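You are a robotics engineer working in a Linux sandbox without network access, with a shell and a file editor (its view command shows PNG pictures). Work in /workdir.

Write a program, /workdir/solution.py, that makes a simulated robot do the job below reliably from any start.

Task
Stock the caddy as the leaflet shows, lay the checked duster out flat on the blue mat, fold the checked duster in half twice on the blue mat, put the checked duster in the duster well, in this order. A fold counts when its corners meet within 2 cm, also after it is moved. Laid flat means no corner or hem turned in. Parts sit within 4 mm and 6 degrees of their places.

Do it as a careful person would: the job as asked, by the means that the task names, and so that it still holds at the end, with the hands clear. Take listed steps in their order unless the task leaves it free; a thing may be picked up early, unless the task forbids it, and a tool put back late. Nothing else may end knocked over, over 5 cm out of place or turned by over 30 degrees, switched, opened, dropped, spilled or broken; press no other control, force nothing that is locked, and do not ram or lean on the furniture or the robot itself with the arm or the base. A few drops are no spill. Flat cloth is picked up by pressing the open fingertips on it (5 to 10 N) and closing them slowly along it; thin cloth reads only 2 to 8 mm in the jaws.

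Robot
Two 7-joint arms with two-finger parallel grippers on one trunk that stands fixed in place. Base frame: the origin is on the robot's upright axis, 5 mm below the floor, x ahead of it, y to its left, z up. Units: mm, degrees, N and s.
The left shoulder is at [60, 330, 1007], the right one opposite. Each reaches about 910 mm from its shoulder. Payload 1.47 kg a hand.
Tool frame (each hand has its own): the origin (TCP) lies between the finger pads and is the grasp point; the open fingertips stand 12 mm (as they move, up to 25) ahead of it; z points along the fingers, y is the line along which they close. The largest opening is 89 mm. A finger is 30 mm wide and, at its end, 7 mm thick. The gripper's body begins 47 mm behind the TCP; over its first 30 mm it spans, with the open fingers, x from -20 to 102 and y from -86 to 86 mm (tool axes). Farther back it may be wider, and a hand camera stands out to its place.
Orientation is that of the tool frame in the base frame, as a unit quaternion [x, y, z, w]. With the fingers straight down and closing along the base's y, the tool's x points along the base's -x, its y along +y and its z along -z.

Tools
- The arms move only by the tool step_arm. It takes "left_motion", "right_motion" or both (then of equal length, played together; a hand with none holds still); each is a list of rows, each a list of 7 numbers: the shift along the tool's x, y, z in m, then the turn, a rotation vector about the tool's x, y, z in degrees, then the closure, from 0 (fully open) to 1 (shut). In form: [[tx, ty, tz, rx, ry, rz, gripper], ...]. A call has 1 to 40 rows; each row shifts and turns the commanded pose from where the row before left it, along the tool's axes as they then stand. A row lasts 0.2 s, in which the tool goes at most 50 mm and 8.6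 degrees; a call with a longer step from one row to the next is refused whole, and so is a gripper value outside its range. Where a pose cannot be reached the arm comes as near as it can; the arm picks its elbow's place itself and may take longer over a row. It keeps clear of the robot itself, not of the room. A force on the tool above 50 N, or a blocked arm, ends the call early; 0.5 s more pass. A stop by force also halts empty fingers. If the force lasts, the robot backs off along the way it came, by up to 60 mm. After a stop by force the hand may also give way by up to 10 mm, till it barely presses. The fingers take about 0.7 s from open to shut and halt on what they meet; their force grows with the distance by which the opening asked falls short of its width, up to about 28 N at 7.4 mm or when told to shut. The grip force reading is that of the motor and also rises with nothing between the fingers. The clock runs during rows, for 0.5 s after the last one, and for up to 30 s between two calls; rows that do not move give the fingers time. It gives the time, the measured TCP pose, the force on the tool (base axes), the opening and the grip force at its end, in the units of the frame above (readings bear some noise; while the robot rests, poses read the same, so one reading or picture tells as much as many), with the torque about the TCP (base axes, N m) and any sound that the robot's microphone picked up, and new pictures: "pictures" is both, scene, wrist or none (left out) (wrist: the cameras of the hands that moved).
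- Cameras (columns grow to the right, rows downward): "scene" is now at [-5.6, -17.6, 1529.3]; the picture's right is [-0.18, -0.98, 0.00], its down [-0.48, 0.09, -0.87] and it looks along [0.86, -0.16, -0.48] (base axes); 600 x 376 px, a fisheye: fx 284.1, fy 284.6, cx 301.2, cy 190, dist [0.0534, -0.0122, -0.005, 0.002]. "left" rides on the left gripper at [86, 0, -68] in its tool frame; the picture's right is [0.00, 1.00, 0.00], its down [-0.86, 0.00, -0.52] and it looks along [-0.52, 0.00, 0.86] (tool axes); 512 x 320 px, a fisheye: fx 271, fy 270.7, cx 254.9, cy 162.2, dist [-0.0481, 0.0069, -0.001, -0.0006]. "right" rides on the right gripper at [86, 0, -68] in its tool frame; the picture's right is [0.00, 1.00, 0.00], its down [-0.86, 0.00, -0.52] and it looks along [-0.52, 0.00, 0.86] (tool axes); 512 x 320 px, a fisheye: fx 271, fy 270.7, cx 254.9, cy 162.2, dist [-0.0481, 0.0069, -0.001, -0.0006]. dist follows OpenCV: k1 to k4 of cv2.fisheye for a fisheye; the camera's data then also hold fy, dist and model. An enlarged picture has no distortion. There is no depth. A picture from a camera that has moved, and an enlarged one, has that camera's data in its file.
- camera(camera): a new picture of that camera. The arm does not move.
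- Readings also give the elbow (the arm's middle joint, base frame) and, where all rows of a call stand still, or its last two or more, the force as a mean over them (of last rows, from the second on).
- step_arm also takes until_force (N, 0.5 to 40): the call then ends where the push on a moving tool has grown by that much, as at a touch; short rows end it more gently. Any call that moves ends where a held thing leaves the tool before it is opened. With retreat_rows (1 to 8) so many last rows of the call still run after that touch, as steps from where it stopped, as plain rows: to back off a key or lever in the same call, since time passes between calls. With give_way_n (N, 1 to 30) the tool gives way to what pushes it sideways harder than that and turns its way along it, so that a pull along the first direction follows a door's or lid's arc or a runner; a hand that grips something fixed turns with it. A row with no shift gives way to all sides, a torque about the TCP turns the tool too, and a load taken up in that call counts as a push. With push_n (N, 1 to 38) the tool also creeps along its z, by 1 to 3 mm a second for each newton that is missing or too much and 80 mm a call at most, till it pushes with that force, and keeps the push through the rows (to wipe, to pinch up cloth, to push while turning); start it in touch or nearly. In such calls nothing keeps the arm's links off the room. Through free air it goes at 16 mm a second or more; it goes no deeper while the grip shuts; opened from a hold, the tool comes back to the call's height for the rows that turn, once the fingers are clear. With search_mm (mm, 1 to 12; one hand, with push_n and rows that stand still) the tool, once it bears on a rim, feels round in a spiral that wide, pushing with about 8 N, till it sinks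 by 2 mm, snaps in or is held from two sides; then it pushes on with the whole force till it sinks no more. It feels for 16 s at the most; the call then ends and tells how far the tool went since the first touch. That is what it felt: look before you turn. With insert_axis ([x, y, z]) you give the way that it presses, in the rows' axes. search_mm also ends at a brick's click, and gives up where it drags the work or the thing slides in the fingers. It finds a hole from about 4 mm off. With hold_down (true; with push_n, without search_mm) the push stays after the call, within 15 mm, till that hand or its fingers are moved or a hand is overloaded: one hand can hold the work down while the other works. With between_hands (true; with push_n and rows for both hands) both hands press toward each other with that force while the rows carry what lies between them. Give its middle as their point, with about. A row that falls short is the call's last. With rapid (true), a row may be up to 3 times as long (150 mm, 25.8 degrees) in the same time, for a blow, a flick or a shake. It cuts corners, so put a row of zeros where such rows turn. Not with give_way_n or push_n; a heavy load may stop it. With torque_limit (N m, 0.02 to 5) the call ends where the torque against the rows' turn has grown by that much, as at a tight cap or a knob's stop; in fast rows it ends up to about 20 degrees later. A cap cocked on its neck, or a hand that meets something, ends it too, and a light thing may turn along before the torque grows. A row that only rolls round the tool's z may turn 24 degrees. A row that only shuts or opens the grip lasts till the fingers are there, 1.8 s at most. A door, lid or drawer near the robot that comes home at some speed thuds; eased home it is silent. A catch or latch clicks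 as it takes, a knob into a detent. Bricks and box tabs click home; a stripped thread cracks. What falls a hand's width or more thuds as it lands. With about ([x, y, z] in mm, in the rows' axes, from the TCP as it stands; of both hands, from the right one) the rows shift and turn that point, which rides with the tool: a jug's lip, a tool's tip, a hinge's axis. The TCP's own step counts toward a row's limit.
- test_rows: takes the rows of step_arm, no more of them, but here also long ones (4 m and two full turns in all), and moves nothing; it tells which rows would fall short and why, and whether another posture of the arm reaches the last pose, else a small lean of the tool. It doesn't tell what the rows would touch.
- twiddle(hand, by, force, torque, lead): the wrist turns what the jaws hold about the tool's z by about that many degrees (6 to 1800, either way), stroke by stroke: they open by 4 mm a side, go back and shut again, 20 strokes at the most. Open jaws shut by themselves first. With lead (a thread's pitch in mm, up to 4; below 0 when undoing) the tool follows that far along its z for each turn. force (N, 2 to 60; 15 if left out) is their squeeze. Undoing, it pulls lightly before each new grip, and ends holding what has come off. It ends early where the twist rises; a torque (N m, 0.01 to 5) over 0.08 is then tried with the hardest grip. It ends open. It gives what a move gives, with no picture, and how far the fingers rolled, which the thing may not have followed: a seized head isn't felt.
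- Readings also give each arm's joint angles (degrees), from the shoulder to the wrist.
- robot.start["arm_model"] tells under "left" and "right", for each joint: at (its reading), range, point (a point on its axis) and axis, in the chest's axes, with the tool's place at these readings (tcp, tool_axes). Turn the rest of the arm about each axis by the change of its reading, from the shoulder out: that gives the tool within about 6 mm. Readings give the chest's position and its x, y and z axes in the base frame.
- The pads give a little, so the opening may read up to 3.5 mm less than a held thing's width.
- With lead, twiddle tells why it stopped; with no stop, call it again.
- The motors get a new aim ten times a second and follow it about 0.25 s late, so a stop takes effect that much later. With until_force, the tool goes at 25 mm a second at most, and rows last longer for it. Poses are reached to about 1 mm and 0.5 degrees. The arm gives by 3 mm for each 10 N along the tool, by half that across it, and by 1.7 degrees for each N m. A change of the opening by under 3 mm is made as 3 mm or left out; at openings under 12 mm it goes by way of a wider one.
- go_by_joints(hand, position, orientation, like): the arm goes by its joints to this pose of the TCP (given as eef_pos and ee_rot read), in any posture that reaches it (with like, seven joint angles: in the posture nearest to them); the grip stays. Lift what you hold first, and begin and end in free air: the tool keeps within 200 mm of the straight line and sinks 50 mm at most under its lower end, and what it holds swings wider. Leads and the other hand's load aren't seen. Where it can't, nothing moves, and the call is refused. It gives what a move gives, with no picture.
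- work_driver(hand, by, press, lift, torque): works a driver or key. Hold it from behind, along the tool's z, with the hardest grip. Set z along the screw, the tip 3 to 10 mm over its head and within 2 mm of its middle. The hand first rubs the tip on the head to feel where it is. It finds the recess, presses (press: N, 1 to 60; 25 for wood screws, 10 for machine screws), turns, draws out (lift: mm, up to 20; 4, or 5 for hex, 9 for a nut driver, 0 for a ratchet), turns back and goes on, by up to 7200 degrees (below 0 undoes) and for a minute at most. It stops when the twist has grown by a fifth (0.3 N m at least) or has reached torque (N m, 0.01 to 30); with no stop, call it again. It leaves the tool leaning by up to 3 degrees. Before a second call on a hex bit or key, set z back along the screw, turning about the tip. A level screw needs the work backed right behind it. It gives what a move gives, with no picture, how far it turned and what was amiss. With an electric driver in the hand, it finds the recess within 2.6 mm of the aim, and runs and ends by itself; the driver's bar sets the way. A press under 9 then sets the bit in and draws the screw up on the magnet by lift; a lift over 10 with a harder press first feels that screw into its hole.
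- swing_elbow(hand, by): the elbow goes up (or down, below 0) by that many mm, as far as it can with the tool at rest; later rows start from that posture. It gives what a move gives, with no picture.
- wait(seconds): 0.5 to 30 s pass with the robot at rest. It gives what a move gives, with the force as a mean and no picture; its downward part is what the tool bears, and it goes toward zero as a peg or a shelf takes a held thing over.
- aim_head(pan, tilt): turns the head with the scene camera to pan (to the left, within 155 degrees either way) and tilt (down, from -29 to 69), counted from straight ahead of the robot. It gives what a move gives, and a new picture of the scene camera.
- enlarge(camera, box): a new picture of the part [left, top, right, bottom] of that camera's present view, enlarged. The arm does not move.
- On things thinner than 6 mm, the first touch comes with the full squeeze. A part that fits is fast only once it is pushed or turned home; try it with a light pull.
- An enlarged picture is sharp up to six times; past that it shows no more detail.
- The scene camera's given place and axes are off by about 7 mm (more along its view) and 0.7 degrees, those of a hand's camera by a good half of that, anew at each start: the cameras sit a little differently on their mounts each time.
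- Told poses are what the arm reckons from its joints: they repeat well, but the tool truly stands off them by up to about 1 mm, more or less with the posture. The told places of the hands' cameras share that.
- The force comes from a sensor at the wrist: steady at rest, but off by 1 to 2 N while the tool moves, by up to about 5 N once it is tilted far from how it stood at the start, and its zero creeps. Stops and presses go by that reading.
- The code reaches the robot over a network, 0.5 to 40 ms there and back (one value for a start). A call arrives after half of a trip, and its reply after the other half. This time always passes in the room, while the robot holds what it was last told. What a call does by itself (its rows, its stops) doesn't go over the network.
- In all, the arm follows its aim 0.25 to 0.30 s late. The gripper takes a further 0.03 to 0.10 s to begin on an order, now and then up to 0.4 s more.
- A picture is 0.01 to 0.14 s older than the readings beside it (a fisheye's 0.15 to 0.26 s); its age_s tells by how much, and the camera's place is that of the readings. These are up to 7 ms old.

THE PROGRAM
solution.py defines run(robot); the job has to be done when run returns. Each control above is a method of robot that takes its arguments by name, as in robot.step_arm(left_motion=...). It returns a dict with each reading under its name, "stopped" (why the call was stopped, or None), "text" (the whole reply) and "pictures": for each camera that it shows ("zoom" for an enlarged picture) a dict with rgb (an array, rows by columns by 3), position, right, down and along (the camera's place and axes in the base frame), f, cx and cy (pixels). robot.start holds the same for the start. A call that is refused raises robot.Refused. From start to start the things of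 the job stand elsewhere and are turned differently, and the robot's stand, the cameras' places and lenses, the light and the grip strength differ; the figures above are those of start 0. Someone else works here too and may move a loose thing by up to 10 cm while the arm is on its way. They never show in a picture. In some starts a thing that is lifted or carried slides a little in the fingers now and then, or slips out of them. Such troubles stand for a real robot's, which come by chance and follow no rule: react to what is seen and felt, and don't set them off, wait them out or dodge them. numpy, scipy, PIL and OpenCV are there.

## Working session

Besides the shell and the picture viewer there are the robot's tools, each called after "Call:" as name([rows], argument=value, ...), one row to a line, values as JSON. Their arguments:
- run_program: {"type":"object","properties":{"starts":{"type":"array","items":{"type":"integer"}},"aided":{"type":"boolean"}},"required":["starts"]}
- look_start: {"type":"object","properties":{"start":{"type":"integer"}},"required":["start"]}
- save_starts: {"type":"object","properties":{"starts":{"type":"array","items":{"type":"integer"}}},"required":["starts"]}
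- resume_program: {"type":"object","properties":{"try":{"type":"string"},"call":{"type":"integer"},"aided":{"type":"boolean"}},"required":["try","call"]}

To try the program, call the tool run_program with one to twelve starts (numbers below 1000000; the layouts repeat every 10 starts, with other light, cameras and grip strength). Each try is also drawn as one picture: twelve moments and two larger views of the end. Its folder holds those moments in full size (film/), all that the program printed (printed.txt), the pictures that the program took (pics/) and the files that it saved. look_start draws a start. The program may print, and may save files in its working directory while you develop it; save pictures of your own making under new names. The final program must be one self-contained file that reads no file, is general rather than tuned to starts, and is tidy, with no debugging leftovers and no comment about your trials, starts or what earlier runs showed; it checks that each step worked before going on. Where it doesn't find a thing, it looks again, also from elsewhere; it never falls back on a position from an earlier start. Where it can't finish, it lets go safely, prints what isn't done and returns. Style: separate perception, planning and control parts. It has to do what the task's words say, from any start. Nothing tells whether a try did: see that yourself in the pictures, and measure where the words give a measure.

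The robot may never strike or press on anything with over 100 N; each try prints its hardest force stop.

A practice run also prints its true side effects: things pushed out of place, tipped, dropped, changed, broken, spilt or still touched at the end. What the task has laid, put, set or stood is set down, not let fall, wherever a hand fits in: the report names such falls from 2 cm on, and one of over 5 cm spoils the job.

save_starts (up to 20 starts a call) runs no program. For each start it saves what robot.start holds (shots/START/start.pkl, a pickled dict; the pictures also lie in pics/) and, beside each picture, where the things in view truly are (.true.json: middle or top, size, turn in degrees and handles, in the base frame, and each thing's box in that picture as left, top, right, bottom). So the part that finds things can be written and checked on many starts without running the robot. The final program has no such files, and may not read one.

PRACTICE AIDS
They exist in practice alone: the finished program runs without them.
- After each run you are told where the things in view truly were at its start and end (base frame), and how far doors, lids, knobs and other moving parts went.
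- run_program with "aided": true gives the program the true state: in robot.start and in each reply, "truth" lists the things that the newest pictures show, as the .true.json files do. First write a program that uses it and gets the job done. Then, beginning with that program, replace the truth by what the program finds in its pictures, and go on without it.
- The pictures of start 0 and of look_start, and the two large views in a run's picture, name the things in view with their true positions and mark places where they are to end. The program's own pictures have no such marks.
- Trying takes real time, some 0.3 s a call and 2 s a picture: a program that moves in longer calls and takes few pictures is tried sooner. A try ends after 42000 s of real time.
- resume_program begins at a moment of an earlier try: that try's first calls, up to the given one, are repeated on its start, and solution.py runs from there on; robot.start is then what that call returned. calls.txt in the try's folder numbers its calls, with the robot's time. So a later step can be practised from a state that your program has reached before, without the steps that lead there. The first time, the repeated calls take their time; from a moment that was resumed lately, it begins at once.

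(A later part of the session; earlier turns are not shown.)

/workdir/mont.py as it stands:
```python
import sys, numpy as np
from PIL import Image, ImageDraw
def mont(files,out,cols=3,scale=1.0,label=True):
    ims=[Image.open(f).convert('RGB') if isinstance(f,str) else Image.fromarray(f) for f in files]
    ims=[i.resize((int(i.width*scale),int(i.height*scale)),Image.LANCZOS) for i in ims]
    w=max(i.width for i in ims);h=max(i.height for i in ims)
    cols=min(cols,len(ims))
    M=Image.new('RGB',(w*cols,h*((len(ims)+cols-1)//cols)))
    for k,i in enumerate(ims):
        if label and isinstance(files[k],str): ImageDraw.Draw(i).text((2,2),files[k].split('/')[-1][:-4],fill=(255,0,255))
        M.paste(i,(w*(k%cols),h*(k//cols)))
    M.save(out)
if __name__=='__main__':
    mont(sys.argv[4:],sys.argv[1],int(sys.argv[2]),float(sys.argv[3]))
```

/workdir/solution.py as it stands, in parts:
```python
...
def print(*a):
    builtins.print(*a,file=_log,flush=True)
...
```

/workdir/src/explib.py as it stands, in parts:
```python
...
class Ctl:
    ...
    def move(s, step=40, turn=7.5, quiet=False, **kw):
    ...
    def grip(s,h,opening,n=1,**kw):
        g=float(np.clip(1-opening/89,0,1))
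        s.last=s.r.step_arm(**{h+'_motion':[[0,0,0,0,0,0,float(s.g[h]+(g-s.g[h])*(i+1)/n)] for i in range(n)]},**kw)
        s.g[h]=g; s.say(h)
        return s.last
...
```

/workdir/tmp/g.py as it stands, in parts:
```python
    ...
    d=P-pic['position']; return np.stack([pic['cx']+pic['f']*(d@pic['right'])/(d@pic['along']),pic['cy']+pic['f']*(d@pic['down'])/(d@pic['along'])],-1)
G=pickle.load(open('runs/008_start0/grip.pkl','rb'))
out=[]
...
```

View /workdir/tmp/a.png

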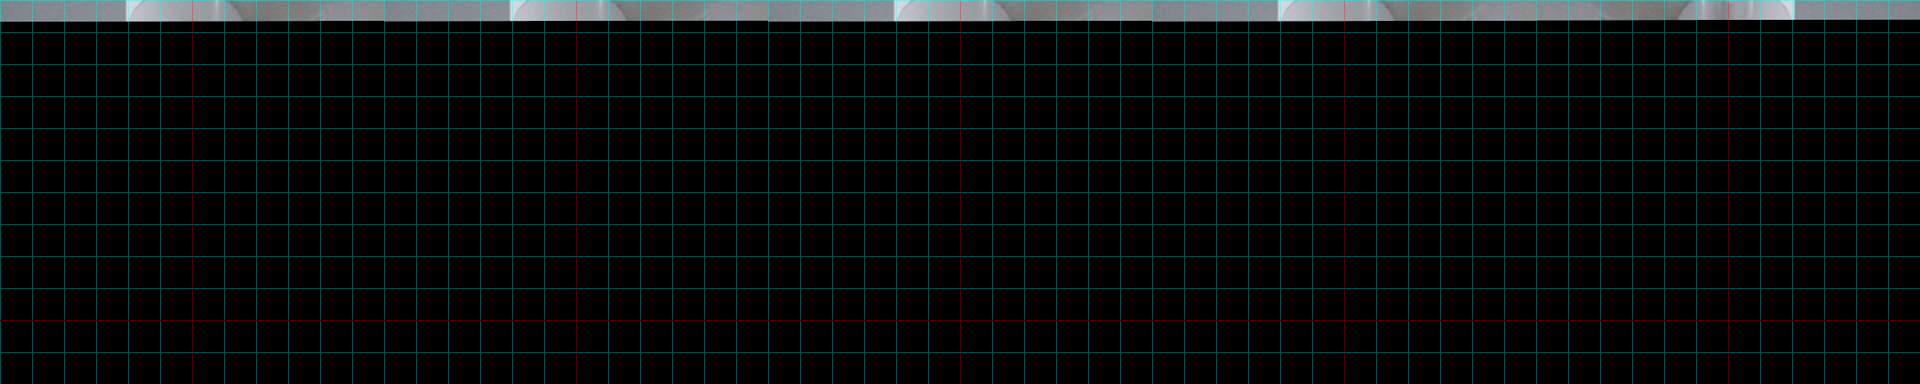

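```bash
cd /workdir; cat src/explib.py > solution.py; cat >> solution.py <<'EOF'

def run(robot):
    c=Ctl(robot)
    c.move(left=([480,60,1060],[90,0,-59]),right=([480,-240,980],[-90,0,0]))
    G=[]
    for op in (89,70,45,20,0):
        c.grip('right',op); G.append((robot.enlarge(camera='left',box=[156,62,356,262])['pictures']['zoom'],c.last['right_eef_pos'],c.last['right_ee_rot']))
    c.move(right=(None,[0,0,0]));G.append((robot.enlarge(camera='left',box=[156,62,356,262])['pictures']['zoom'],c.last['right_eef_pos'],c.last['right_ee_rot']))
    pickle.dump(G,open('grip.pkl','wb'))
EOF
cat > tmp/o.py <<'EOF'
import pickle,numpy as np,cv2,sys
sys.path.insert(0,'.');
from scipy.spatial.transform import Rotation as Rot
from mont import mont
def project(pic,P):
    d=P-pic['position']; return np.stack([pic['cx']+pic['f']*(d@pic['right'])/(d@pic['along']),pic['cy']+pic['f']*(d@pic['down'])/(d@pic['along'])],-1)
S=pickle.load(open('runs/008_start4/views.pkl','rb'))
w=np.array([t for t in S['truth'] if t['name']=='duster well'][0]['top'])
out=[]
for k,z in ((0,25),):
    pic=S['left'][k]; s=3
    b,a=np.meshgrid(np.arange(330,-200,-1/s),np.arange(130,-230,-1/s))
    P=w+np.stack([a,b,a*0+z],-1)
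    u=project(pic,P).astype(np.float32)
    im=cv2.remap(pic['rgb'],u[...,0],u[...,1],cv2.INTER_CUBIC)
    ov=im.copy()
    for v in range(-200,330,50): cv2.line(ov,(int((330-v)*s),0),(int((330-v)*s),9999),(255,0,0),1); cv2.putText(im,str(v),(int((330-v)*s),12),0,.5,(255,0,0))
    for v in range(-200,130,50): cv2.line(ov,(0,int((130-v)*s)),(9999,int((130-v)*s)),(255,0,0),1); cv2.putText(im,str(v),(0,int((130-v)*s)),0,.5,(255,0,0))
    out.append(cv2.addWeighted(im,.7,ov,.3,0))
mont(out,'tmp/b.png',1)
EOF
python3 tmp/o.py
```

```text
(no output)
```

Call:
run_program(starts=[0], aided=true)

```text
start 0: the program ran to its end; ended at 18 s after 14 calls; force stops 0; side effects: none; picture: runs/009_start0/film.png
truly, at the start (base frame, mm): chalk carton middle [568.0, 447.0, 799.0], turned -89.0 degrees; chalk carton middle [570.0, 359.0, 799.0], turned -89.0 degrees; chalk carton middle [572.0, 271.0, 799.0], turned -89.0 degrees; chalk carton middle [574.0, 183.0, 799.0], turned -89.0 degrees; board rubber middle [586.0, -2.0, 774.0], turned 9.0 degrees; chalk holder middle [730.0, 17.0, 808.0], turned -89.0 degrees; checked duster middle [722.0, -270.0, 763.0], its own corners [[716.0, -217.0, 746.0], [643.0, -245.0, 762.0], [757.0, -409.0, 746.0], [777.0, -230.0, 748.0]], 25% lying open; blue mat top [723.0, -257.0, 745.0], turned -89.0 degrees; duster well top [747.0, 172.0, 761.0], turned -89.0 degrees
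truly, at the end (base frame, mm): chalk carton middle [568.0, 447.0, 799.0], turned -89.0 degrees; chalk carton middle [570.0, 359.0, 799.0], turned -89.0 degrees; chalk carton middle [572.0, 271.0, 799.0], turned -89.0 degrees; chalk carton middle [574.0, 183.0, 799.0], turned -89.0 degrees; board rubber middle [586.0, -2.0, 774.0], turned 9.0 degrees; chalk holder middle [730.0, 17.0, 808.0], turned -89.0 degrees; checked duster middle [722.0, -270.0, 763.0], its own corners [[716.0, -217.0, 746.0], [643.0, -245.0, 762.0], [757.0, -409.0, 746.0], [777.0, -230.0, 748.0]], 25% lying open; blue mat top [723.0, -257.0, 745.0], turned -89.0 degrees; duster well top [747.0, 172.0, 761.0], turned -89.0 degrees; caddy kit board middle [697.0, 242.0, 763.0], turned -89.0 degrees; blackboard caddy middle [745.0, 243.0, 774.0], turned -89.0 degrees
```

```bash
cd /workdir; sed -i 's/008_start0/009_start0/' tmp/g.py; python3 tmp/g.py; cut -c1-130 runs/009_start0/log.txt
```

```text
9.9 left [ 480.   60. 1060.] [ 90.   0. -59.] -> [480.8, 59.6, 1059.7] dR 0.4 F [0.3, -1.1, -1.8] op 88.9 0.1 j [ 23.  -6. -11. 12
9.9 right [ 480. -240.  980.] [-90.   0.   0.] -> [479.9, -239.7, 980.0] dR 0.4 F [0.1, 0.1, 0.5] op 88.9 0.1 j [ 38.  -9. -25. 12
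10.7 right [ 480. -240.  980.] [-90.   0.   0.] -> [480.0, -239.9, 980.0] dR 0.3 F [-0.1, -0.2, 0.2] op 88.9 0.0 j [ 38.  -9. -25.
11.7 right [ 480. -240.  980.] [-90.   0.   0.] -> [480.0, -239.9, 980.0] dR 0.3 F [0.0, -0.2, 0.4] op 70.0 0.1 j [ 38.  -9. -25. 
12.7 right [ 480. -240.  980.] [-90.   0.   0.] -> [480.0, -239.9, 980.0] dR 0.3 F [0.0, 0.0, 0.2] op 44.9 0.0 j [ 38.  -9. -25. 1
13.6 right [ 480. -240.  980.] [-90.   0.   0.] -> [480.0, -239.9, 980.0] dR 0.3 F [0.0, -0.1, 0.3] op 20.0 0.0 j [ 38.  -9. -25. 
14.6 right [ 480. -240.  980.] [-90.   0.   0.] -> [480.0, -239.9, 980.0] dR 0.3 F [0.2, 0.1, 0.4] op 0.0 22.5 j [ 38.  -9. -25. 1
17.6 right [ 480. -240.  980.] [0. 0. 0.] -> [480.2, -239.9, 979.7] dR 0.3 F [-0.1, 0.2, 0.3] op 0.0 22.9 j [ 47. -10. -33. 124.  
```

View /workdir/tmp/a.png

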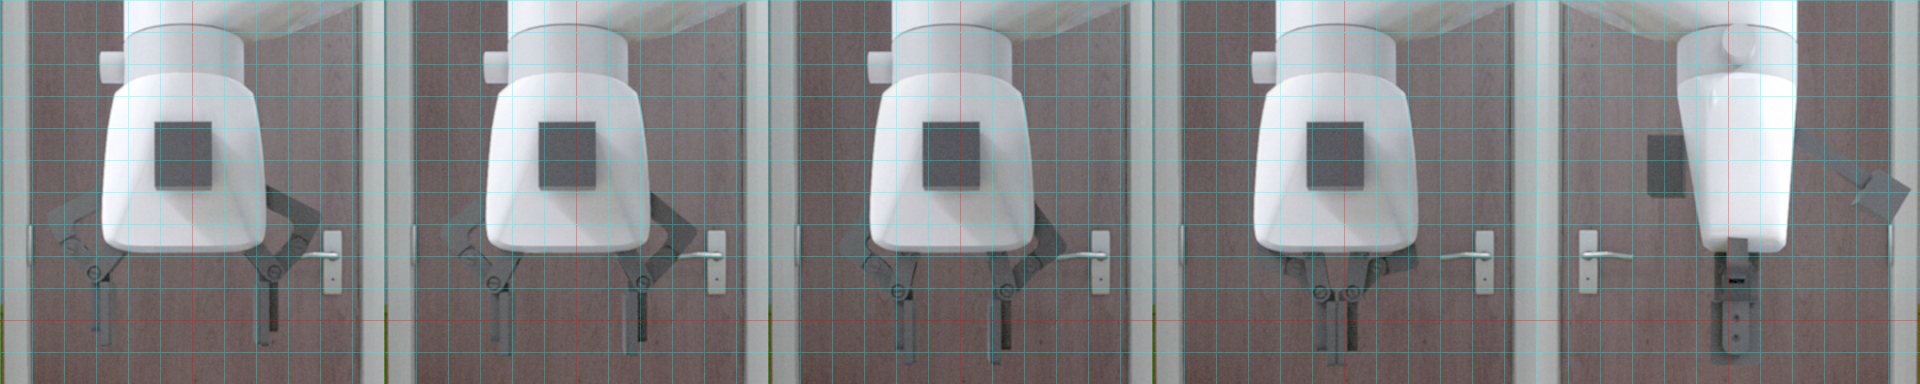

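View /workdir/tmp/b.png

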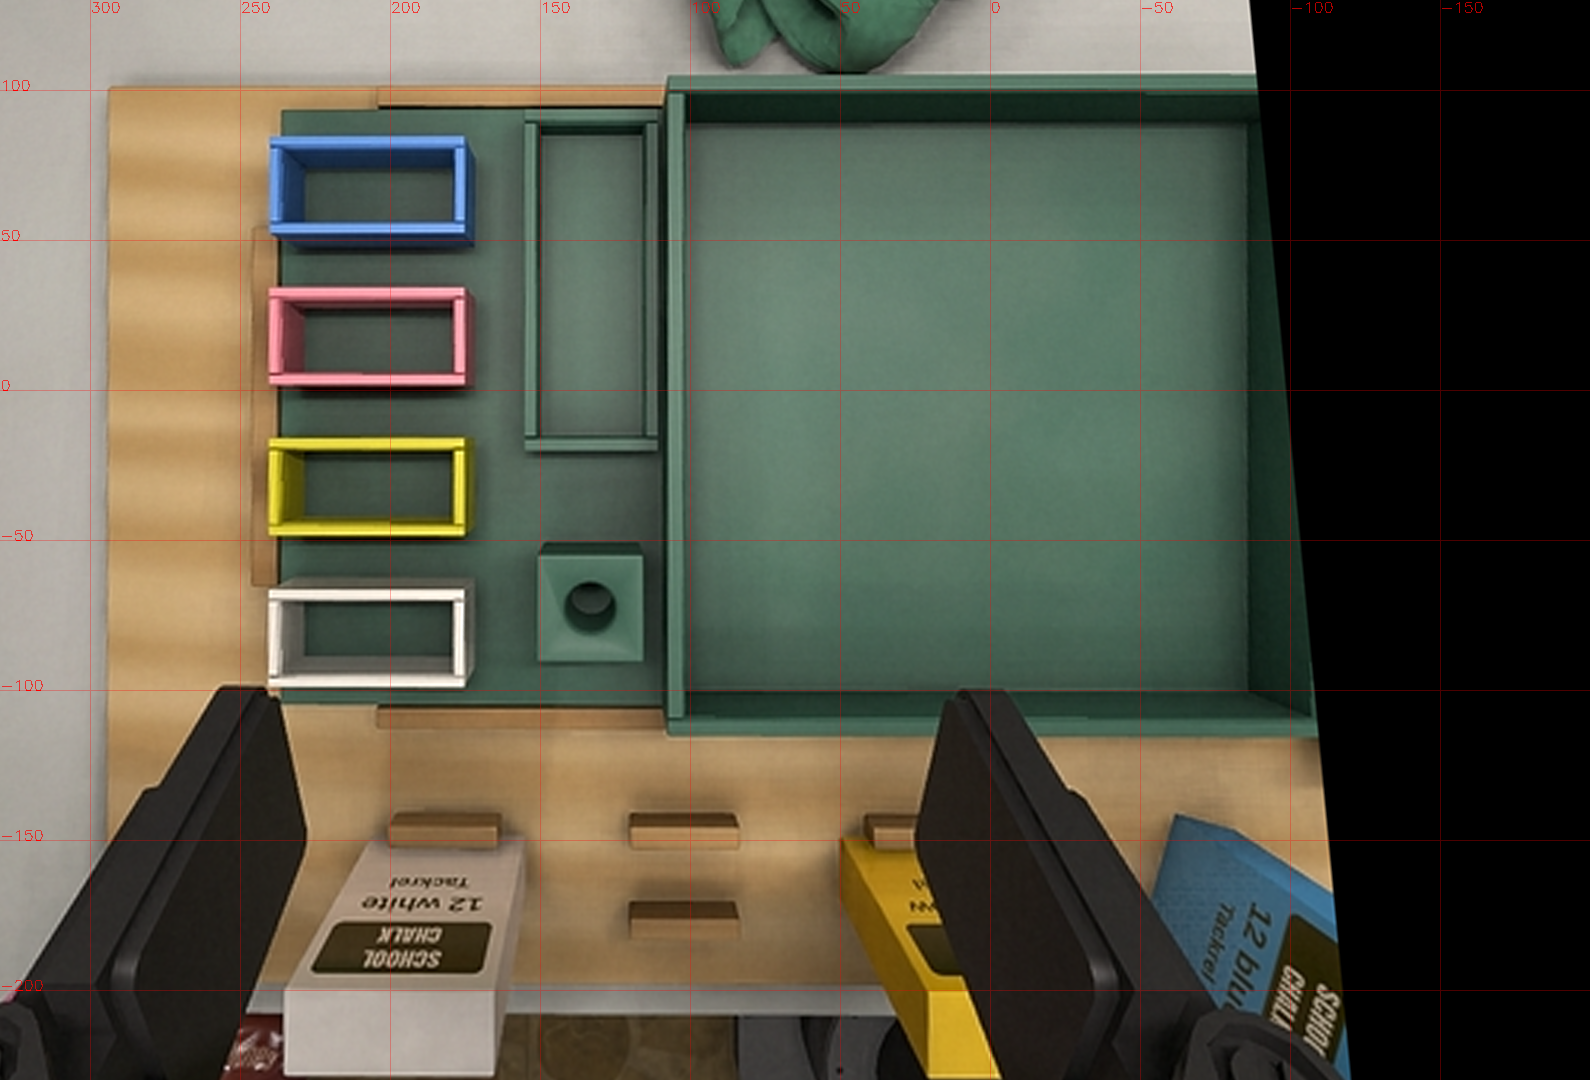

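```bash
cd /workdir
cat > src/p1_base.py <<'EOF'
"""Stock a blackboard caddy, then spread, fold and stow the checked duster.

Lengths are in mm and angles in degrees, in the robot's base frame unless said otherwise.
The file has five parts: models of the things, perception, planning, control and the job.
"""
import itertools
from dataclasses import dataclass, field

import cv2
import numpy as np
from scipy import ndimage
from scipy.spatial.transform import Rotation

# ======================================================================================
# Geometry and models of the things
# ======================================================================================

UP = np.array([0.0, 0.0, 1.0])
HANDS = ("left", "right")


class Trouble(Exception):
    """A step did not work out as planned."""


def vec(*values):
    return np.array(values, float)


def norm(v):
    return np.linalg.norm(v, axis=-1)


def unit(v):
    v = np.asarray(v, float)
    return v / np.maximum(norm(v), 1e-9)[..., None]


def wrap(angle, period=360.0):
    return (angle + period / 2) % period - period / 2


def heading(v):
    return float(np.degrees(np.arctan2(v[1], v[0])))


def toward(angle):
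    """The level unit vector with this heading."""
    return vec(np.cos(np.radians(angle)), np.sin(np.radians(angle)), 0)


def turn(rotvec):
    return cv2.Rodrigues(np.radians(np.asarray(rotvec, float)))[0]


def turn_z(angle):
    return turn([0, 0, angle])


def angle_between(a, b):
    """The angle between two rotation matrices."""
    return float(np.degrees(np.arccos(np.clip((np.trace(a.T @ b) - 1) / 2, -1, 1))))


class Pose:
    """A rigid frame: origin p and axes R (columns). Calling it maps points out of the frame."""

    def __init__(self, p=(0, 0, 0), R=None):
        self.p = np.array(p, float)
        self.R = np.eye(3) if R is None else np.array(R, float)

    def __call__(self, points):
        return np.asarray(points, float) @ self.R.T + self.p

    def __mul__(self, other):
        return Pose(self(other.p), self.R @ other.R)

    def local(self, points):
        return (np.asarray(points, float) - self.p) @ self.R

    def inverse(self):
        return Pose(-self.p @ self.R, self.R.T)

    def shifted(self, shift):
        return Pose(self.p + shift, self.R)

    def nudged(self, change):
        """This frame after a shift and a turn (six numbers) along its own axes."""
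        return self * Pose(change[:3], turn(change[3:]))

    def slid(self, change):
        """This frame after a shift along the base's axes and a turn about the vertical."""
        return Pose(self.p + change[:3], turn_z(change[3]) @ self.R)

    @property
    def yaw(self):
        return heading(self.R[:, 0])


@dataclass
class Box:
    pose: Pose
    size: np.ndarray
    kind: str = ""

    @staticmethod
    def spanning(xs, ys, zs, kind=""):
        span = np.array([xs, ys, zs], float)
        return Box(Pose(span.mean(1)), np.ptp(span, axis=1), kind)

    def placed(self, frame):
        return Box(frame * self.pose, self.size, self.kind)

    def corners(self):
        return self.pose(np.array(list(itertools.product((-0.5, 0.5), repeat=3))) * self.size)

    def distance(self, points):
        """Signed distance of points from the surface, negative inside."""
        out = np.abs(self.pose.local(points)) - self.size / 2
        return norm(np.maximum(out, 0)) + np.minimum(out.max(-1), 0)

    def hit(self, origin, rays):
        """How far each ray runs before it enters the box; infinite where it misses."""
        start, way = self.pose.local(origin), rays @ self.pose.R
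        way = np.where(np.abs(way) < 1e-9, 1e-9, way)
        a, b = (-self.size / 2 - start) / way, (self.size / 2 - start) / way
        enter, leave = np.minimum(a, b).max(-1), np.maximum(a, b).min(-1)
        return np.where((enter < leave) & (enter > 0), enter, np.inf)

    def edge_points(self, spacing):
        """Points along the twelve edges, and the edges' directions there."""
        points, directions = [], []
        for axis in range(3):
            count = max(1, int(self.size[axis] / spacing))
            for signs in itertools.product((-0.5, 0.5), repeat=2):
                row = np.tile(np.insert(signs, axis, 0.0), (count, 1))
                row[:, axis] = (np.arange(count) + 1) / (count + 1) - 0.5
                points.append(row * self.size)
                directions.append(np.tile(self.pose.R[:, axis], (count, 1)))
        return self.pose(np.vstack(points)), np.vstack(directions)


def walls(centre, inner, thickness, height, kind):
    """The four walls round a rectangular pocket."""
    (x, y), a, b, t = centre, inner[0] / 2, inner[1] / 2, thickness
    return ([Box.spanning((x + s * a, x + s * (a + t)), (y - b - t, y + b + t), (0, height), kind) for s in (-1, 1)]
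            + [Box.spanning((x - a, x + a), (y + s * b, y + s * (b + t)), (0, height), kind) for s in (-1, 1)])

EOF
cat > src/p3_see.py <<'EOF'

# ======================================================================================
# Perception: pictures, edges and model fitting
# ======================================================================================

class View:
    """An enlarged (pinhole) picture with its camera's pose, corrected for the mounting error."""

    def __init__(self, picture, mount=np.zeros(6), white=np.ones(3), screens=()):
        self.raw = picture["rgb"].astype(np.float32)
        axes = np.array([picture["right"], picture["down"], picture["along"]], float).T
        self.told = Pose(picture["position"], Rotation.from_matrix(axes).as_matrix())
        self.f, self.centre = picture["f"], vec(picture["cx"], picture["cy"])
        self.screens = list(screens)
        self.correct(mount)
        self.balance(white)

    def correct(self, mount):
        self.pose = self.told.nudged(mount)

    def balance(self, white):
        self.rgb = self.raw / np.asarray(white, np.float32)
        hsv = cv2.cvtColor(cv2.GaussianBlur(self.rgb, (0, 0), 0.8), cv2.COLOR_RGB2HSV)
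        self.hue, self.saturation, self.value = np.moveaxis(hsv, -1, 0)

    def project(self, points):
        local = self.pose.local(points)
        return self.centre + self.f * local[..., :2] / np.maximum(local[..., 2:], 1.0)

    def rays(self, pixels):
        flat = (np.asarray(pixels, float) - self.centre) / self.f
        return unit(np.concatenate([flat, np.ones_like(flat[..., :1])], -1) @ self.pose.R.T)

    def on_level(self, pixels, z):
        """Where the rays through these pixels meet the level z."""
        rays = self.rays(pixels)
        return self.pose.p + rays * ((z - self.pose.p[2]) / np.minimum(rays[..., 2:], -1e-3))

    def within(self, pixels, margin=3):
        limit = vec(*self.raw.shape[1::-1]) - 1 - margin
        return np.all((pixels > margin) & (pixels < limit), -1)

    def scale_at(self, points):
        """Pixels per mm."""
        return self.f / np.maximum(self.pose.local(points)[..., 2], 1.0)

    def sees(self, points, boxes=()):
        """Which points lie in the picture, hidden neither by the boxes nor by the hands."""
        offset = points - self.pose.p
        rays, reach = unit(offset), norm(offset)
        seen = self.within(self.project(points))
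        for box in [*boxes, *self.screens]:
            seen &= box.hit(self.pose.p, rays) > reach - 0.5
        return seen

    def kinds_at(self, pixels, boxes):
        """The kind of the nearest box behind each pixel."""
        rays = self.rays(pixels)
        depth = np.array([box.hit(self.pose.p, rays) for box in boxes] + [np.full(len(rays), 1e9)])
        return np.array([box.kind for box in boxes] + [""])[depth.argmin(0)]

    def plan(self, image, frame, half, step):
        """The image drawn onto the x-y plane of frame: rows run along x and columns along y."""
        shape = (2 * np.asarray(half) / step).astype(int) + 1
        basis = np.column_stack([frame.R[:, 1] * step, frame.R[:, 0] * step,
                                 frame([-half[0], -half[1], 0]) - self.pose.p])
        lens = np.array([[self.f, 0, self.centre[0]], [0, self.f, self.centre[1]], [0, 0, 1]])
        return cv2.warpPerspective(np.asarray(image, np.float32), lens @ self.pose.R.T @ basis,
                                   (int(shape[1]), int(shape[0])), flags=cv2.INTER_LINEAR | cv2.WARP_INVERSE_MAP)

    def likeness(self, colour):
        """How well each pixel matches a named colour, from 0 to 1."""
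        hue, spread, low, high = COLOURS[colour]
        fit = np.minimum.reduce([(spread - np.abs(wrap(self.hue - hue))) / 6, (self.saturation - low) / 0.06,
                                 (high - self.saturation) / 0.06, (self.value - 8) / 6])
        return np.clip(0.5 + fit, 0, 1).astype(np.float32)


def sample(image, pixels):
    """Interpolated values of an image at pixel positions of any shape."""
    pixels = np.asarray(pixels, np.float32)
    flat = pixels.reshape(-1, 2)
    padded = np.zeros((len(flat) // 1024 + 1, 1024, 2), np.float32)
    padded.reshape(-1, 2)[:len(flat)] = flat
    values = cv2.remap(image, padded, None, cv2.INTER_LINEAR, borderMode=cv2.BORDER_REPLICATE)
    return values.reshape(-1, *image.shape[2:])[:len(flat)].reshape(pixels.shape[:-1] + image.shape[2:])


def white_point(view):
    """The camera's colour cast, taken from the bright, nearly grey surfaces in view."""
    pixels = cv2.GaussianBlur(view.raw, (0, 0), 2).reshape(-1, 3)
    darkest = pixels.min(1)
    grey = (darkest > 0.62 * pixels.max(1)) & (pixels.max(1) < 250)
    if grey.sum() < 500:
        return np.ones(3)
    bright = pixels[grey & (darkest > 0.7 * np.percentile(darkest[grey], 98))]
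    return np.median(bright / bright.mean(1, keepdims=True), axis=0)


def edge_normals(view, points, directions):
    pixels = view.project(points)
    along = unit(view.project(points + directions) - pixels)
    return pixels, np.stack([-along[:, 1], along[:, 0]], -1)


def find_edges(view, pixels, normals, reach, inside=None):
    """Searches up to reach pixels along each normal for a colour step; gives its place and contrast.

    With inside, a likeness picture, steps are preferred where that likeness falls along the normal.
    """
    if len(pixels) == 0:
        return pixels, np.zeros(0)
    steps = np.arange(-np.ceil(reach) - 2, np.ceil(reach) + 2.1, 0.5)
    line = pixels[:, None] + steps[None, :, None] * normals[:, None]
    side = normals[:, None, ::-1] * [1, -1]
    profile = np.mean([sample(view.rgb, line + k * side) for k in (-2, -1, 0, 1, 2)], axis=0)
    slope = 2 * norm(ndimage.gaussian_filter1d(profile, 1.4, axis=1, order=1, mode="nearest"))
    peak = (slope >= np.roll(slope, 1, 1)) & (slope > np.roll(slope, -1, 1)) & (np.abs(steps) <= reach)
    score = np.sqrt(slope) * peak * np.exp(-0.7 * (steps / reach) ** 2)
    if inside is not None:
        like = sample(inside, line)
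        score *= np.clip(np.roll(like, 4, 1) - np.roll(like, -4, 1), 0.0, 0.5) + 0.03
    rows, best = np.arange(len(pixels)), np.clip(score.argmax(1), 1, len(steps) - 2)
    before, at, after = (slope[rows, best + k] for k in (-1, 0, 1))
    offset = steps[best] + np.clip(0.25 * (before - after) / np.minimum(before - 2 * at + after, -1e-6), -0.5, 0.5)
    contrast = (score[rows, best] > 0) * at / (norm(profile[rows, best]) + 40)
    return pixels + offset[:, None] * normals, contrast


def solve(residuals, start, prior, scale, rounds=3):
    """Robust Gauss-Newton steps; each parameter is held near zero with its prior deviation."""
    x, hold = np.array(start, float), 1 / np.asarray(prior, float) ** 2
    for _ in range(rounds):
        r = residuals(x)
        slopes = np.stack([(residuals(x + 0.01 * e) - r) / 0.01 for e in np.eye(len(x))], -1)
        weighted = slopes.T / (1 + (r / scale) ** 2) ** 2
        x -= np.linalg.solve(weighted @ slopes + np.diag(hold), weighted @ r + hold * x)
    return x


class Outline:
    """Where the borders of a model's one colour were found in a view."""

    def __init__(self, view, frame, boxes, colour, reach, others=()):
        boxes = [box.placed(frame) for box in boxes]
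        points, directions = map(np.vstack, zip(*[box.edge_points(6 + box.size.max() / 80) for box in boxes]))
        seen = view.sees(points, [*boxes, *others])
        points, directions = points[seen], directions[seen]
        pixels, normals = edge_normals(view, points, directions)
        ahead, behind = (view.kinds_at(pixels + s * normals, boxes) == colour for s in (0.3, -0.3))
        border = ahead != behind
        normals = np.where(ahead[:, None], -normals, normals)[border]
        found, contrast = find_edges(view, pixels[border], normals, reach, view.likeness(colour))
        clear = contrast > 0.03
        self.view, self.expected = view, int(border.sum())
        self.points, self.found, self.normals = frame.local(points[border])[clear], found[clear], normals[clear]

    def misses(self, frame):
        return np.sum((self.view.project(frame(self.points)) - self.found) * self.normals, -1)

    def support(self, frame):
        """The share of the expected border that lies where the model puts it."""
        return float(np.sum(np.abs(self.misses(frame)) < 1.2)) / max(self.expected, 30)


def match_model(view, boxes, colour, around, half, heights, yaws):
    """The level frame near around at which the model's plan best matches the view's patches of colour."""
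    step = 3.0
    corners = np.vstack([box.corners() for box in boxes])
    low, high = corners.min(0) - 18, corners.max(0) + 18
    xs, ys = np.meshgrid(np.arange(low[0], high[0], step), np.arange(low[1], high[1], step), indexing="ij")
    template = np.full(xs.shape, -1, np.float32)
    for box in sorted(boxes, key=lambda b: b.pose.p[2]):
        covered = box.distance(np.stack([xs, ys, np.full(xs.shape, box.pose.p[2])], -1)) < 1
        template[covered] = 1 if box.kind == colour else -3
    patches, middle, best = 2 * view.likeness(colour) - 1, (low[2] + high[2]) / 2, (-np.inf, None)
    for height, yaw in itertools.product(heights, yaws):
        frame = around.slid(vec(0, 0, height, yaw))
        plan = view.plan(patches, frame.shifted(middle * UP), half, step)
        _, score, _, (column, row) = cv2.minMaxLoc(cv2.matchTemplate(plan, template, cv2.TM_CCORR))
        if score > best[0]:
            best = score, frame * Pose([row * step - half[0] - low[0], column * step - half[1] - low[1], 0])
    return best[1]


def fit_model(view, frame, boxes, colour, prior=(30, 30, 30, 5), reaches=(8, 5, 3, 2), others=()):
    """Refines a level frame on one view's edges; gives it with its support."""
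    change = np.zeros(4)
    for reach in reaches:
        outline = Outline(view, frame.slid(change), boxes, colour, reach, others)
        change = solve(lambda x: outline.misses(frame.slid(x)), change, prior, reach / 1.5)
    return frame.slid(change), outline.support(frame.slid(change))


def calibrate(views, frames, boxes, colour, prior=(30, 30, 30, 5)):
    """Finds a camera's mounting error and a model's frame from views of it taken in several postures.

    frames holds the model's frame as each view alone puts it, then the frame to start from.
    """
    outlines = [Outline(view, frame, boxes, colour, 3) for view, frame in zip(views, frames)]

    def misses(x):
        for view in views:
            view.correct(x[:6])
        return np.concatenate([outline.misses(frames[-1].slid(x[6:])) for outline in outlines])

    prior = (*MOUNT_DEVIATION, *prior)
    x = solve(misses, np.zeros(10), prior, 100.0)
    for reach in (3, 2, 2):
        x = solve(misses, x, prior, reach)
        misses(x)
        outlines = [Outline(view, frames[-1].slid(x[6:]), boxes, colour, reach) for view in views]
    x = solve(misses, x, prior, 1.0)
    misses(x)
    frame = frames[-1].slid(x[6:])
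    return x[:6], frame, min(outline.support(frame) for outline in outlines)

EOF
cat > src/p2_models.py <<'EOF'

# Colours after white balance: hue, its spread, least and most saturation.
COLOURS = {
    "green": (150, 48, 0.10, 1.2),
    "mat": (215, 32, 0.28, 1.2),
    "blue": (208, 24, 0.35, 1.2),
    "pink": (335, 22, 0.22, 0.72),
    "yellow": (54, 14, 0.55, 1.2),
    "white": (0, 360, -1.0, 0.20),
    "red": (2, 20, 0.58, 1.2),
    "wood": (28, 18, 0.28, 0.80),
    "duster": (35, 40, 0.30, 1.2),
}
MOUNT_DEVIATION = (5, 5, 5, 0.6, 0.6, 0.6)

# The caddy's frame lies in the middle of the duster well's floor, x away from the robot, y to the sockets.
SOCKETS = {"blue": (76.5, 213), "pink": (25.5, 213), "yellow": (-25.5, 213), "white": (-76.5, 213)}
TRAY, BORE = (45, 139), (-69, 137)
WELL_SIZE, WELL_HEIGHT, SOCKET_HEIGHT, TRAY_HEIGHT, BORE_HEIGHT = 212, 30, 22, 10, 22
BOARD_LEVEL, TABLE_LEVEL = -5, -16
CADDY = [Box.spanning((-111, 111), (-111, 253), (BOARD_LEVEL, 0), "green"),
         Box(Pose([*BORE, BORE_HEIGHT / 2]), vec(36, 36, BORE_HEIGHT), "green"),
         *walls((0, 0), (WELL_SIZE, WELL_SIZE), 5, WELL_HEIGHT, "green"),
         *walls(TRAY, (112, 38), 4, TRAY_HEIGHT, "green"),
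         *(wall for colour, at in SOCKETS.items() for wall in walls(at, (26, 60), 4, SOCKET_HEIGHT, colour))]
MAT_SIZE = vec(380, 480)
MAT = [Box(Pose([0, 0, -0.01]), vec(*MAT_SIZE, 0.02), "mat")]

EOF
cat > lib.py <<'EOF'
import glob,pickle,time,sys
for _f in sorted(glob.glob('/workdir/src/p[0-9]*.py')): exec(compile(open(_f).read(),_f,'exec'))
from mont import mont
np.set_printoptions(precision=2,suppress=True,linewidth=170)
def load(s): return pickle.load(open(f'/workdir/runs/008_start{s}/views.pkl','rb'))
def tr(S,n): return [t for t in S['truth'] if t['name']==n]
EOF
cat > tmp/c.py <<'EOF'
import sys; sys.path.insert(0,'/workdir')
from lib import *
R={}
for s in range(10):
    S=load(s); t=time.time()
    v=View(S['tiles'][1]); wh=white_point(v); v.balance(wh)
    f=match_model(v,CADDY,'green',Pose([700,200,755]),(300,500),(0,),range(-15,16,3))
    f,sup=fit_model(v,f,CADDY,'green',prior=(30,30,3,5))
    w=tr(S,'duster well')[0]
    print(s,'head',f.p-w['top'],round(f.yaw-90-w['yaw'],1),round(sup,2),wh,round(time.time()-t,1))
    vs=[View(p) for p in S['left']]; wl=white_point(vs[0]); fr=[]
    for v in vs:
        v.balance(wl)
        g=match_model(v,CADDY,'green',f,(200,340),(-16,-8,0,8,16),(-2,0,2))
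        g,sup=fit_model(v,g,CADDY,'green'); fr.append(g)
    m,g,sup=calibrate(vs,fr+fr[:1],CADDY,'green')
    print('   left',m,g.p-w['top'],round(g.yaw-90-w['yaw'],1),round(sup,2),wl,round(time.time()-t,1))
    R[s]=(m,g.p,g.R,wl,wh)
pickle.dump(R,open('tmp/cal.pkl','wb'))
EOF
python3 tmp/c.py
```

```text
0 head [ 17.28 -10.67   4.64] 0.2 0.56 [0.92 1.02 1.06] 0.2
   left [-4.5  -0.03 -5.84 -0.59  0.26 -0.76] [ 1.58  2.87 -0.05] 1.6 0.54 [0.96 1.01 1.03] 1.1
1 head [19.28  5.45  6.93] -0.9 0.63 [0.99 1.01 1.  ] 0.2
   left [-0.04 -3.18  1.21 -0.9   0.07 -0.6 ] [0.96 2.46 0.53] 0.9 0.66 [0.96 1.02 1.02] 1.1
2 head [ 0.3   2.63 -4.73] -0.6 0.47 [0.99 1.03 0.98] 0.2
   left [-0.03  0.91 10.26 -0.24 -0.16 -0.44] [ 1.09  1.18 -0.92] 0.8 0.53 [0.97 1.03 1.  ] 1.1
3 head [17.39 13.77 -1.17] 0.6 0.66 [1.   1.01 0.99] 0.2
   left [-3.15 -1.35  2.27 -0.44  0.32 -2.3 ] [2.14 2.05 3.02] 2.0 0.46 [0.96 1.02 1.02] 1.1
4 head [ 31.7   -0.77 -12.56] -0.8 0.49 [1.07 1.   0.93] 0.2
   left [-3.08 -2.89 -6.27  0.    0.09 -0.95] [0.11 0.15 0.72] 1.3 0.69 [1.03 1.01 0.96] 1.2
5 head [18.47  8.4   2.16] -0.3 0.67 [0.96 0.98 1.06] 0.2
   left [-0.42 -1.14  5.28 -0.21  0.57 -0.34] [ 0.26  0.78 -2.19] 0.2 0.57 [0.97 0.98 1.06] 1.2
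6 head [  7.78 -20.8   -2.86] -1.4 0.38 [0.96 1.02 1.02] 0.2
   left [-3.58 -3.14 -1.79  0.01 -0.05 -1.63] [ 4.45  1.87 -0.33] 2.0 0.5 [1.02 1.01 0.97] 1.2
7 head [  7.9  -15.73  -6.08] 3.4 0.46 [0.96 1.07 0.97] 0.2
   left [-5.73 -1.4   4.37 -0.29  0.26  0.16] [-2.36  1.   -1.05] 0.5 0.68 [0.99 1.09 0.92] 1.1
8 head [ 1.37 -4.36 -3.83] -0.8 0.87 [0.93 1.02 1.05] 0.2
   left [-0.86  1.77  4.08 -0.56 -0.06 -1.16] [ 4.07  1.88 -2.53] 1.4 0.58 [0.89 1.01 1.1 ] 1.1
9 head [ 2.24 16.87  2.66] -0.0 0.58 [0.9  1.04 1.05] 0.2
   left [ 0.49 -3.12  4.28 -0.41 -0.38 -0.62] [2.37 3.21 0.19] 1.9 0.57 [0.86 1.03 1.11] 1.1
```

```bash
cd /workdir; cat > tmp/m.py <<'EOF'
import sys; sys.path.insert(0,'/workdir')
from lib import *
from scipy.optimize import least_squares
from scipy.sparse import lil_matrix
names='sx0 pitch sy sa sb st sh wi wh bx by0 by1 bz'.split()
q=vec(0,51,211,26,60,4,22,222,30,111,-111,253,-5)
def model(q):
    sx0,pitch,sy,sa,sb,st,sh,wi,wh,bx,by0,by1,bz=q
    return [Box.spanning((-bx,bx),(by0,by1),(bz,0),'green'),*walls((0,0),(wi-10,wi-10),5,wh,'green'),
      *(w for k,c in enumerate(['white','yellow','pink','blue']) for w in walls((sx0+(k-1.5)*pitch,sy),(sa,sb),st,sh,c))]
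R=pickle.load(open('tmp/cal.pkl','rb'))
D=[]
for s in range(10):
    S=load(s); w=tr(S,'duster well')[0]
    D.append(dict(vs=[View(p,white=R[s][3]) for p in S['left']],f=Pose(w['top'],turn_z(w['yaw']+90)),x=np.r_[R[s][0],R[s][1]-w['top'],heading(R[s][2][:,0])-90-w['yaw']]))
def obs(view,frame,boxes0,reach):
    boxes=[b.placed(frame) for b in boxes0]
    E=[b.edge_points(7) for b in boxes]; idx=np.concatenate([[i]*len(e[0]) for i,e in enumerate(E)])
    loc=np.vstack([b.pose.local(e[0])/b.size for b,e in zip(boxes,E)])
    P,Dr=map(np.vstack,zip(*E)); seen=view.sees(P,boxes)
    px,n=edge_normals(view,P,Dr)
    a,b=(view.kinds_at(px+s*n,boxes)=='green' for s in (.3,-.3)); k=seen&(a!=b); n=np.where(a[:,None],-n,n)
    fo,c=find_edges(view,px[k],n[k],reach,view.likeness('green')); g=c>.05
    return idx[k][g],loc[k][g],fo[g],n[k][g]
for it,reach in enumerate((7,7,5,5,4,3,3,2,2)):
    for d in D:
        for v in d['vs']: v.correct(d['x'][:6])
        d['o']=[obs(v,d['f'].slid(d['x'][6:]),model(q),reach) for v in d['vs']]
    def res1(d,x,q):
        B=model(q); c=np.array([b.pose.p for b in B]); sz=np.array([b.size for b in B]); f=d['f'].slid(x[6:]); out=[]
        for v,(i,l,fo,n) in zip(d['vs'],d['o']):
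            v.correct(x[:6]); out.append(((v.project(f(c[i]+l*sz[i]))-fo)*n).sum(1))
        return np.concatenate(out)
    def res(X): return np.concatenate([res1(d,X[13+10*k:23+10*k],q+X[:13]) for k,d in enumerate(D)])
    X=solve(res,np.r_[np.zeros(13),np.concatenate([d['x'] for d in D])],[2]*13+[5,5,5,.6,.6,.6,.1,.1,.1,.05]*10,reach/2,2)
    r=res(X); q=q+X[:13]
    for k,d in enumerate(D): d['x']=X[13+10*k:23+10*k]
    print(reach,np.median(abs(r)).round(2),q)
for d in D: print(d['x'])
ims=[]
d=D[4]
for v in d['vs'][:3:2]:
    v.correct(d['x'][:6]); f=d['f'].slid(d['x'][6:]); B=[b.placed(f) for b in model(q)+CADDY[1:2]+CADDY[6:10]]
    im=cv2.resize(v.raw,None,fx=3,fy=3,interpolation=cv2.INTER_CUBIC).clip(0,255).astype(np.uint8)
    P=np.vstack([b.edge_points(4)[0] for b in B]); 
    for u in v.project(P[v.sees(P,B)]): cv2.circle(im,tuple(np.round((u+.5)*3-.5).astype(int)),1,(255,0,0),-1)
    u=(v.project(f([0,170,10]))*3).astype(int).clip(420,1536-420); ims.append(im[u[1]-420:u[1]+420,u[0]-420:u[0]+420])
mont(ims,'tmp/a.png',2)
pickle.dump([(d['x'][:6],d['f'].slid(d['x'][6:]).p,d['f'].slid(d['x'][6:]).R,R[s][3]) for s,d in enumerate(D)],open('tmp/cal2.pkl','wb'))
EOF
python3 tmp/m.py
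```

```text
7 0.68 [  -2.5    51.71  214.28   26.04   59.8     3.84   24.63  221.96   29.19  111.07 -108.39  253.43    2.64]
7 0.51 [  -1.85   52.01  214.53   26.37   60.11    3.56   23.55  221.64   29.35  110.68 -106.66  253.22    3.16]
5 0.46 [  -1.83   52.07  214.6    26.37   60.16    3.56   23.38  221.71   29.45  111.07 -106.62  253.31    2.47]
5 0.45 [  -1.81   52.04  214.54   26.37   60.16    3.55   23.42  221.84   29.21  110.85 -107.67  253.19    2.77]
4 0.44 [  -1.81   52.07  214.56   26.35   60.14    3.59   23.39  221.84   29.42  111.02 -107.67  253.26    2.64]
3 0.41 [  -1.84   52.05  214.52   26.3    60.08    3.64   23.32  221.89   29.3   110.99 -109.3   253.19    2.57]
3 0.41 [  -1.85   52.05  214.51   26.29   60.08    3.64   23.28  221.87   29.32  110.99 -110.16  253.19    2.56]
2 0.39 [  -1.85   52.06  214.48   26.23   60.      3.71   23.15  221.98   29.23  111.02 -110.46  253.16    2.49]
2 0.38 [  -1.86   52.06  214.46   26.22   59.97    3.72   23.1   222.05   29.16  111.05 -110.71  253.12    2.41]
[-2.72  1.4  -7.23 -0.38 -0.06  0.36 -0.27  0.22  0.02  0.13]
[-2.28 -1.56  0.62 -0.69  0.45  0.13  0.01  0.14  0.09  0.02]
[-0.04  2.33  8.3   0.01 -0.14  0.06  0.36 -0.03  0.08 -0.16]
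[-2.2  -3.52  2.09 -0.58  0.23 -1.06 -0.16  0.02  0.01  0.05]
[-0.77 -3.13 -8.02  0.13 -0.31 -0.27 -0.25 -0.34  0.13  0.21]
[-1.01  0.88  2.57  0.03  0.66 -0.22  0.31 -0.18 -0.1  -0.15]
[-3.55 -3.7  -3.91 -0.09  0.04  0.11  0.35 -0.1   0.08 -0.14]
[-1.78 -0.85  1.76 -0.14 -0.34 -0.02 -0.73  0.23 -0.21  0.38]
[-2.67  5.33  0.18 -0.04  0.34  0.14  0.64 -0.03 -0.02 -0.33]
[-1.15 -3.28  2.86 -0.29  0.04  0.64 -0.23  0.12  0.02  0.13]
```

View /workdir/tmp/a.png

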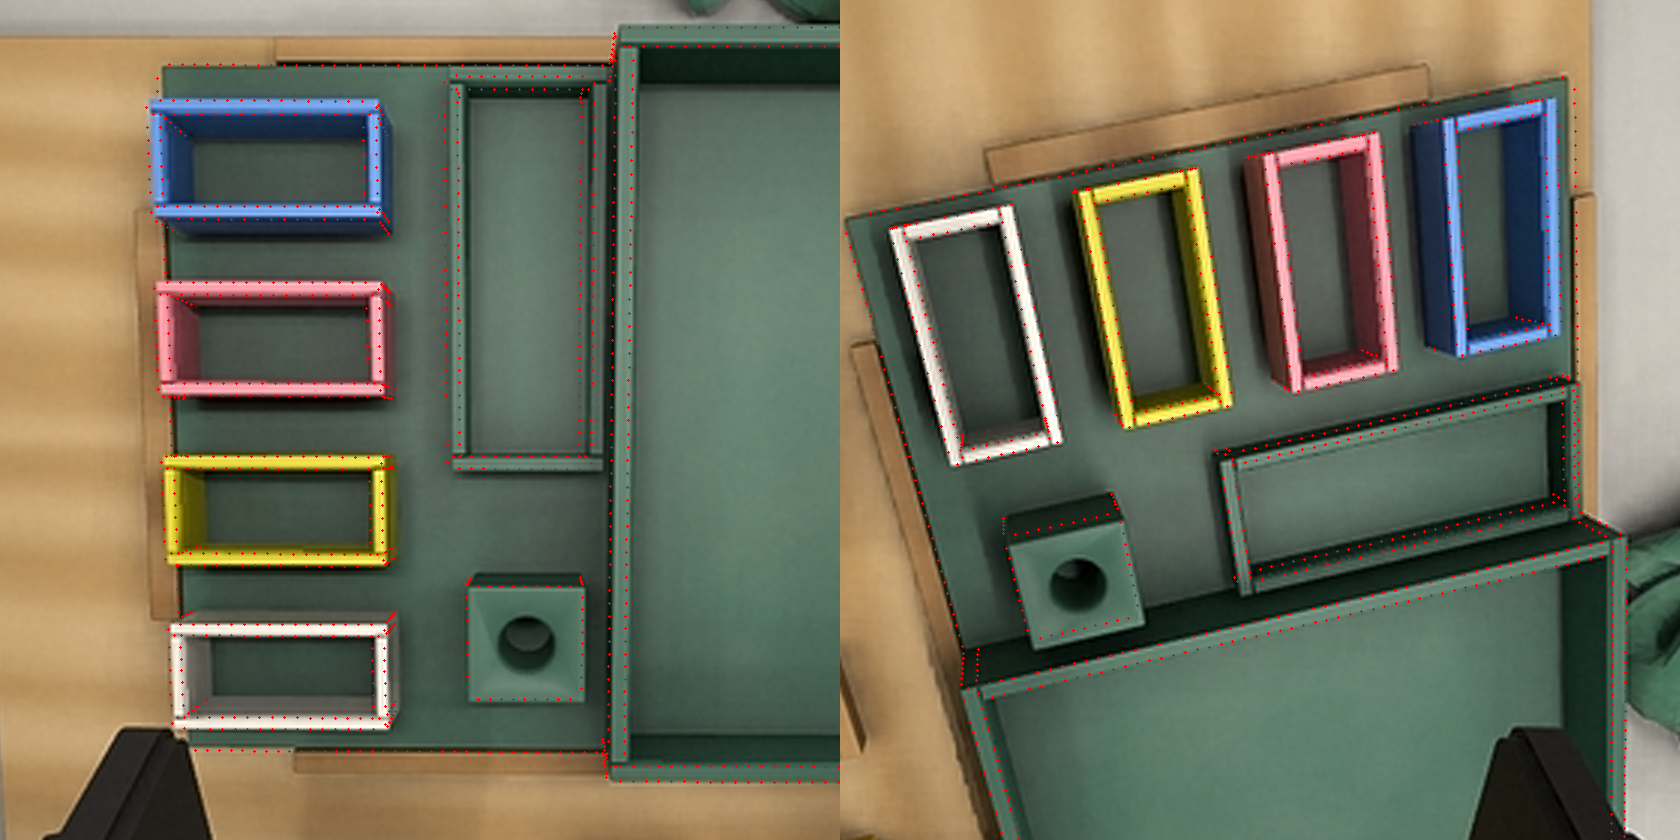

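```bash
cd /workdir; python3 - <<'EOF'
s=open('tmp/m.py').read()
s=s.replace("q=vec(0,51,211,26,60,4,22,222,30,111,-111,253,-5)","q=vec(-2,52,214.5,26,60,4,24,222,30,111,-111,253,-5)")
s=s.replace("k=seen&(a!=b);","k=seen&(a!=b)&(idx>0);").replace("(7,7,5,5,4,3,3,2,2)","(7,5,4,3,3,2,2)").replace(".1,.1,.1,.05]",".3,.3,.3,.2]")
s=s[:s.index("ims=[]")]+s[s.index("pickle.dump([(d"):]
s+='''
def rect(p):
    x,y,a,b,h=p; t=np.linspace(-.4,.4,12); P=[];Dr=[]
    for sg in (-.5,.5):
        P+=[[x+sg*a,y+u*b,h] for u in t]+[[x+u*a,y+sg*b,h] for u in t]; Dr+=[[0,1,0]]*12+[[1,0,0]]*12
    return np.array(P),np.array(Dr,float)
def circ(p):
    x,y,r,h=p; t=np.linspace(0,6.28,30)
    return np.c_[x+r*np.cos(t),y+r*np.sin(t),t*0+h],np.c_[-np.sin(t),np.cos(t),t*0]
for fn,p in ((rect,vec(42,139,120,46,12)),(rect,vec(42,139,112,38,12)),(rect,vec(-70,137,36,36,24)),(circ,vec(-70,137,9,24)),(rect,vec(0,0,212,212,30)),(rect,vec(-48,71,340,500,-5))):
  for reach in (3,3,2,2,2):
    O=[]
    for d in D:
        f=d['f'].slid(d['x'][6:]); B=[b.placed(f) for b in model(q)[1:]]
        for v in d['vs']:
            v.correct(d['x'][:6]); P,Dr=fn(p); px,n=edge_normals(v,f(P),Dr@f.R.T); fo,c=find_edges(v,px,n,reach); O.append((v,f,fo,n,(c>.03)&v.sees(f(P)+UP,B)))
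    res=lambda x: np.concatenate([((v.project(f(fn(p+x)[0]))-fo)*n).sum(1)[k] for v,f,fo,n,k in O])
    p=p+solve(res,p*0,p*0+3,reach/2)
  print(p,np.median(abs(res(p*0))))
'''
open('tmp/m2.py','w').write(s)
EOF
python3 tmp/m2.py
```

```text
7 0.71 [  -2.88   51.49  214.18   26.7    59.55    3.67   26.28  221.19   29.99  111.   -111.    253.     -5.  ]
5 0.53 [  -2.63   51.49  214.18   26.32   59.53    3.7    26.03  221.33   29.92  111.   -111.    253.     -5.  ]
4 0.44 [  -2.39   51.58  214.22   26.16   59.7     3.64   25.59  221.48   29.95  111.   -111.    253.     -5.  ]
3 0.38 [  -2.2    51.72  214.25   26.17   59.9     3.57   25.03  221.63   29.88  111.   -111.    253.     -5.  ]
3 0.36 [  -2.07   51.85  214.32   26.19   60.08    3.51   24.6   221.72   29.84  111.   -111.    253.     -5.  ]
2 0.31 [  -1.99   51.96  214.36   26.18   60.11    3.56   23.93  221.92   29.55  111.   -111.    253.     -5.  ]
2 0.29 [  -1.93   52.03  214.38   26.2    60.16    3.56   23.67  222.04   29.46  111.   -111.    253.     -5.  ]
[-5.09  1.89 -7.45 -0.28  0.4   0.15  0.37  1.08  0.34  0.42]
[-2.24 -1.24  0.46 -0.63  0.45  0.03  0.17  0.63  0.27  0.09]
[ 0.07  2.26  8.5   0.03 -0.15  0.07  0.55  0.12 -0.31 -0.16]
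[-2.33 -2.14  1.14 -0.42  0.26 -1.26 -0.25 -0.04  0.98  0.16]
[-1.84 -1.74 -7.66  0.24 -0.12 -0.56  0.15 -0.92  0.18  0.57]
[-1.18  0.76  3.55  0.04  0.7  -0.13  0.36 -0.44 -1.32 -0.24]
[-3.22 -2.28 -3.76  0.17 -0.07 -0.04  0.96 -0.06  0.34  0.05]
[-1.94 -0.76  2.38 -0.16 -0.31 -0.14 -0.74  0.3  -0.88  0.48]
[-2.33  4.35  0.34 -0.11  0.23  0.23  1.1   0.28 -0.73 -0.44]
[-1.12 -3.39  1.99 -0.34  0.02  0.45 -0.07  0.32  0.65  0.26]
[ 43.52 139.08 117.86  43.56  11.81] 0.3107318723223825
[ 40.75 137.15 112.13  39.81  11.32] 0.360126506173033
[-67.99 136.98  35.46  35.42  29.48] 0.255929981367946
[-68.02 137.14   8.62  29.54] 0.32140915828770966
[  0.4   -0.23 212.51 212.49  27.  ] 0.39156888976936033
[-47.78  70.42 340.64 500.42  -4.98] 0.5295729329732206
```

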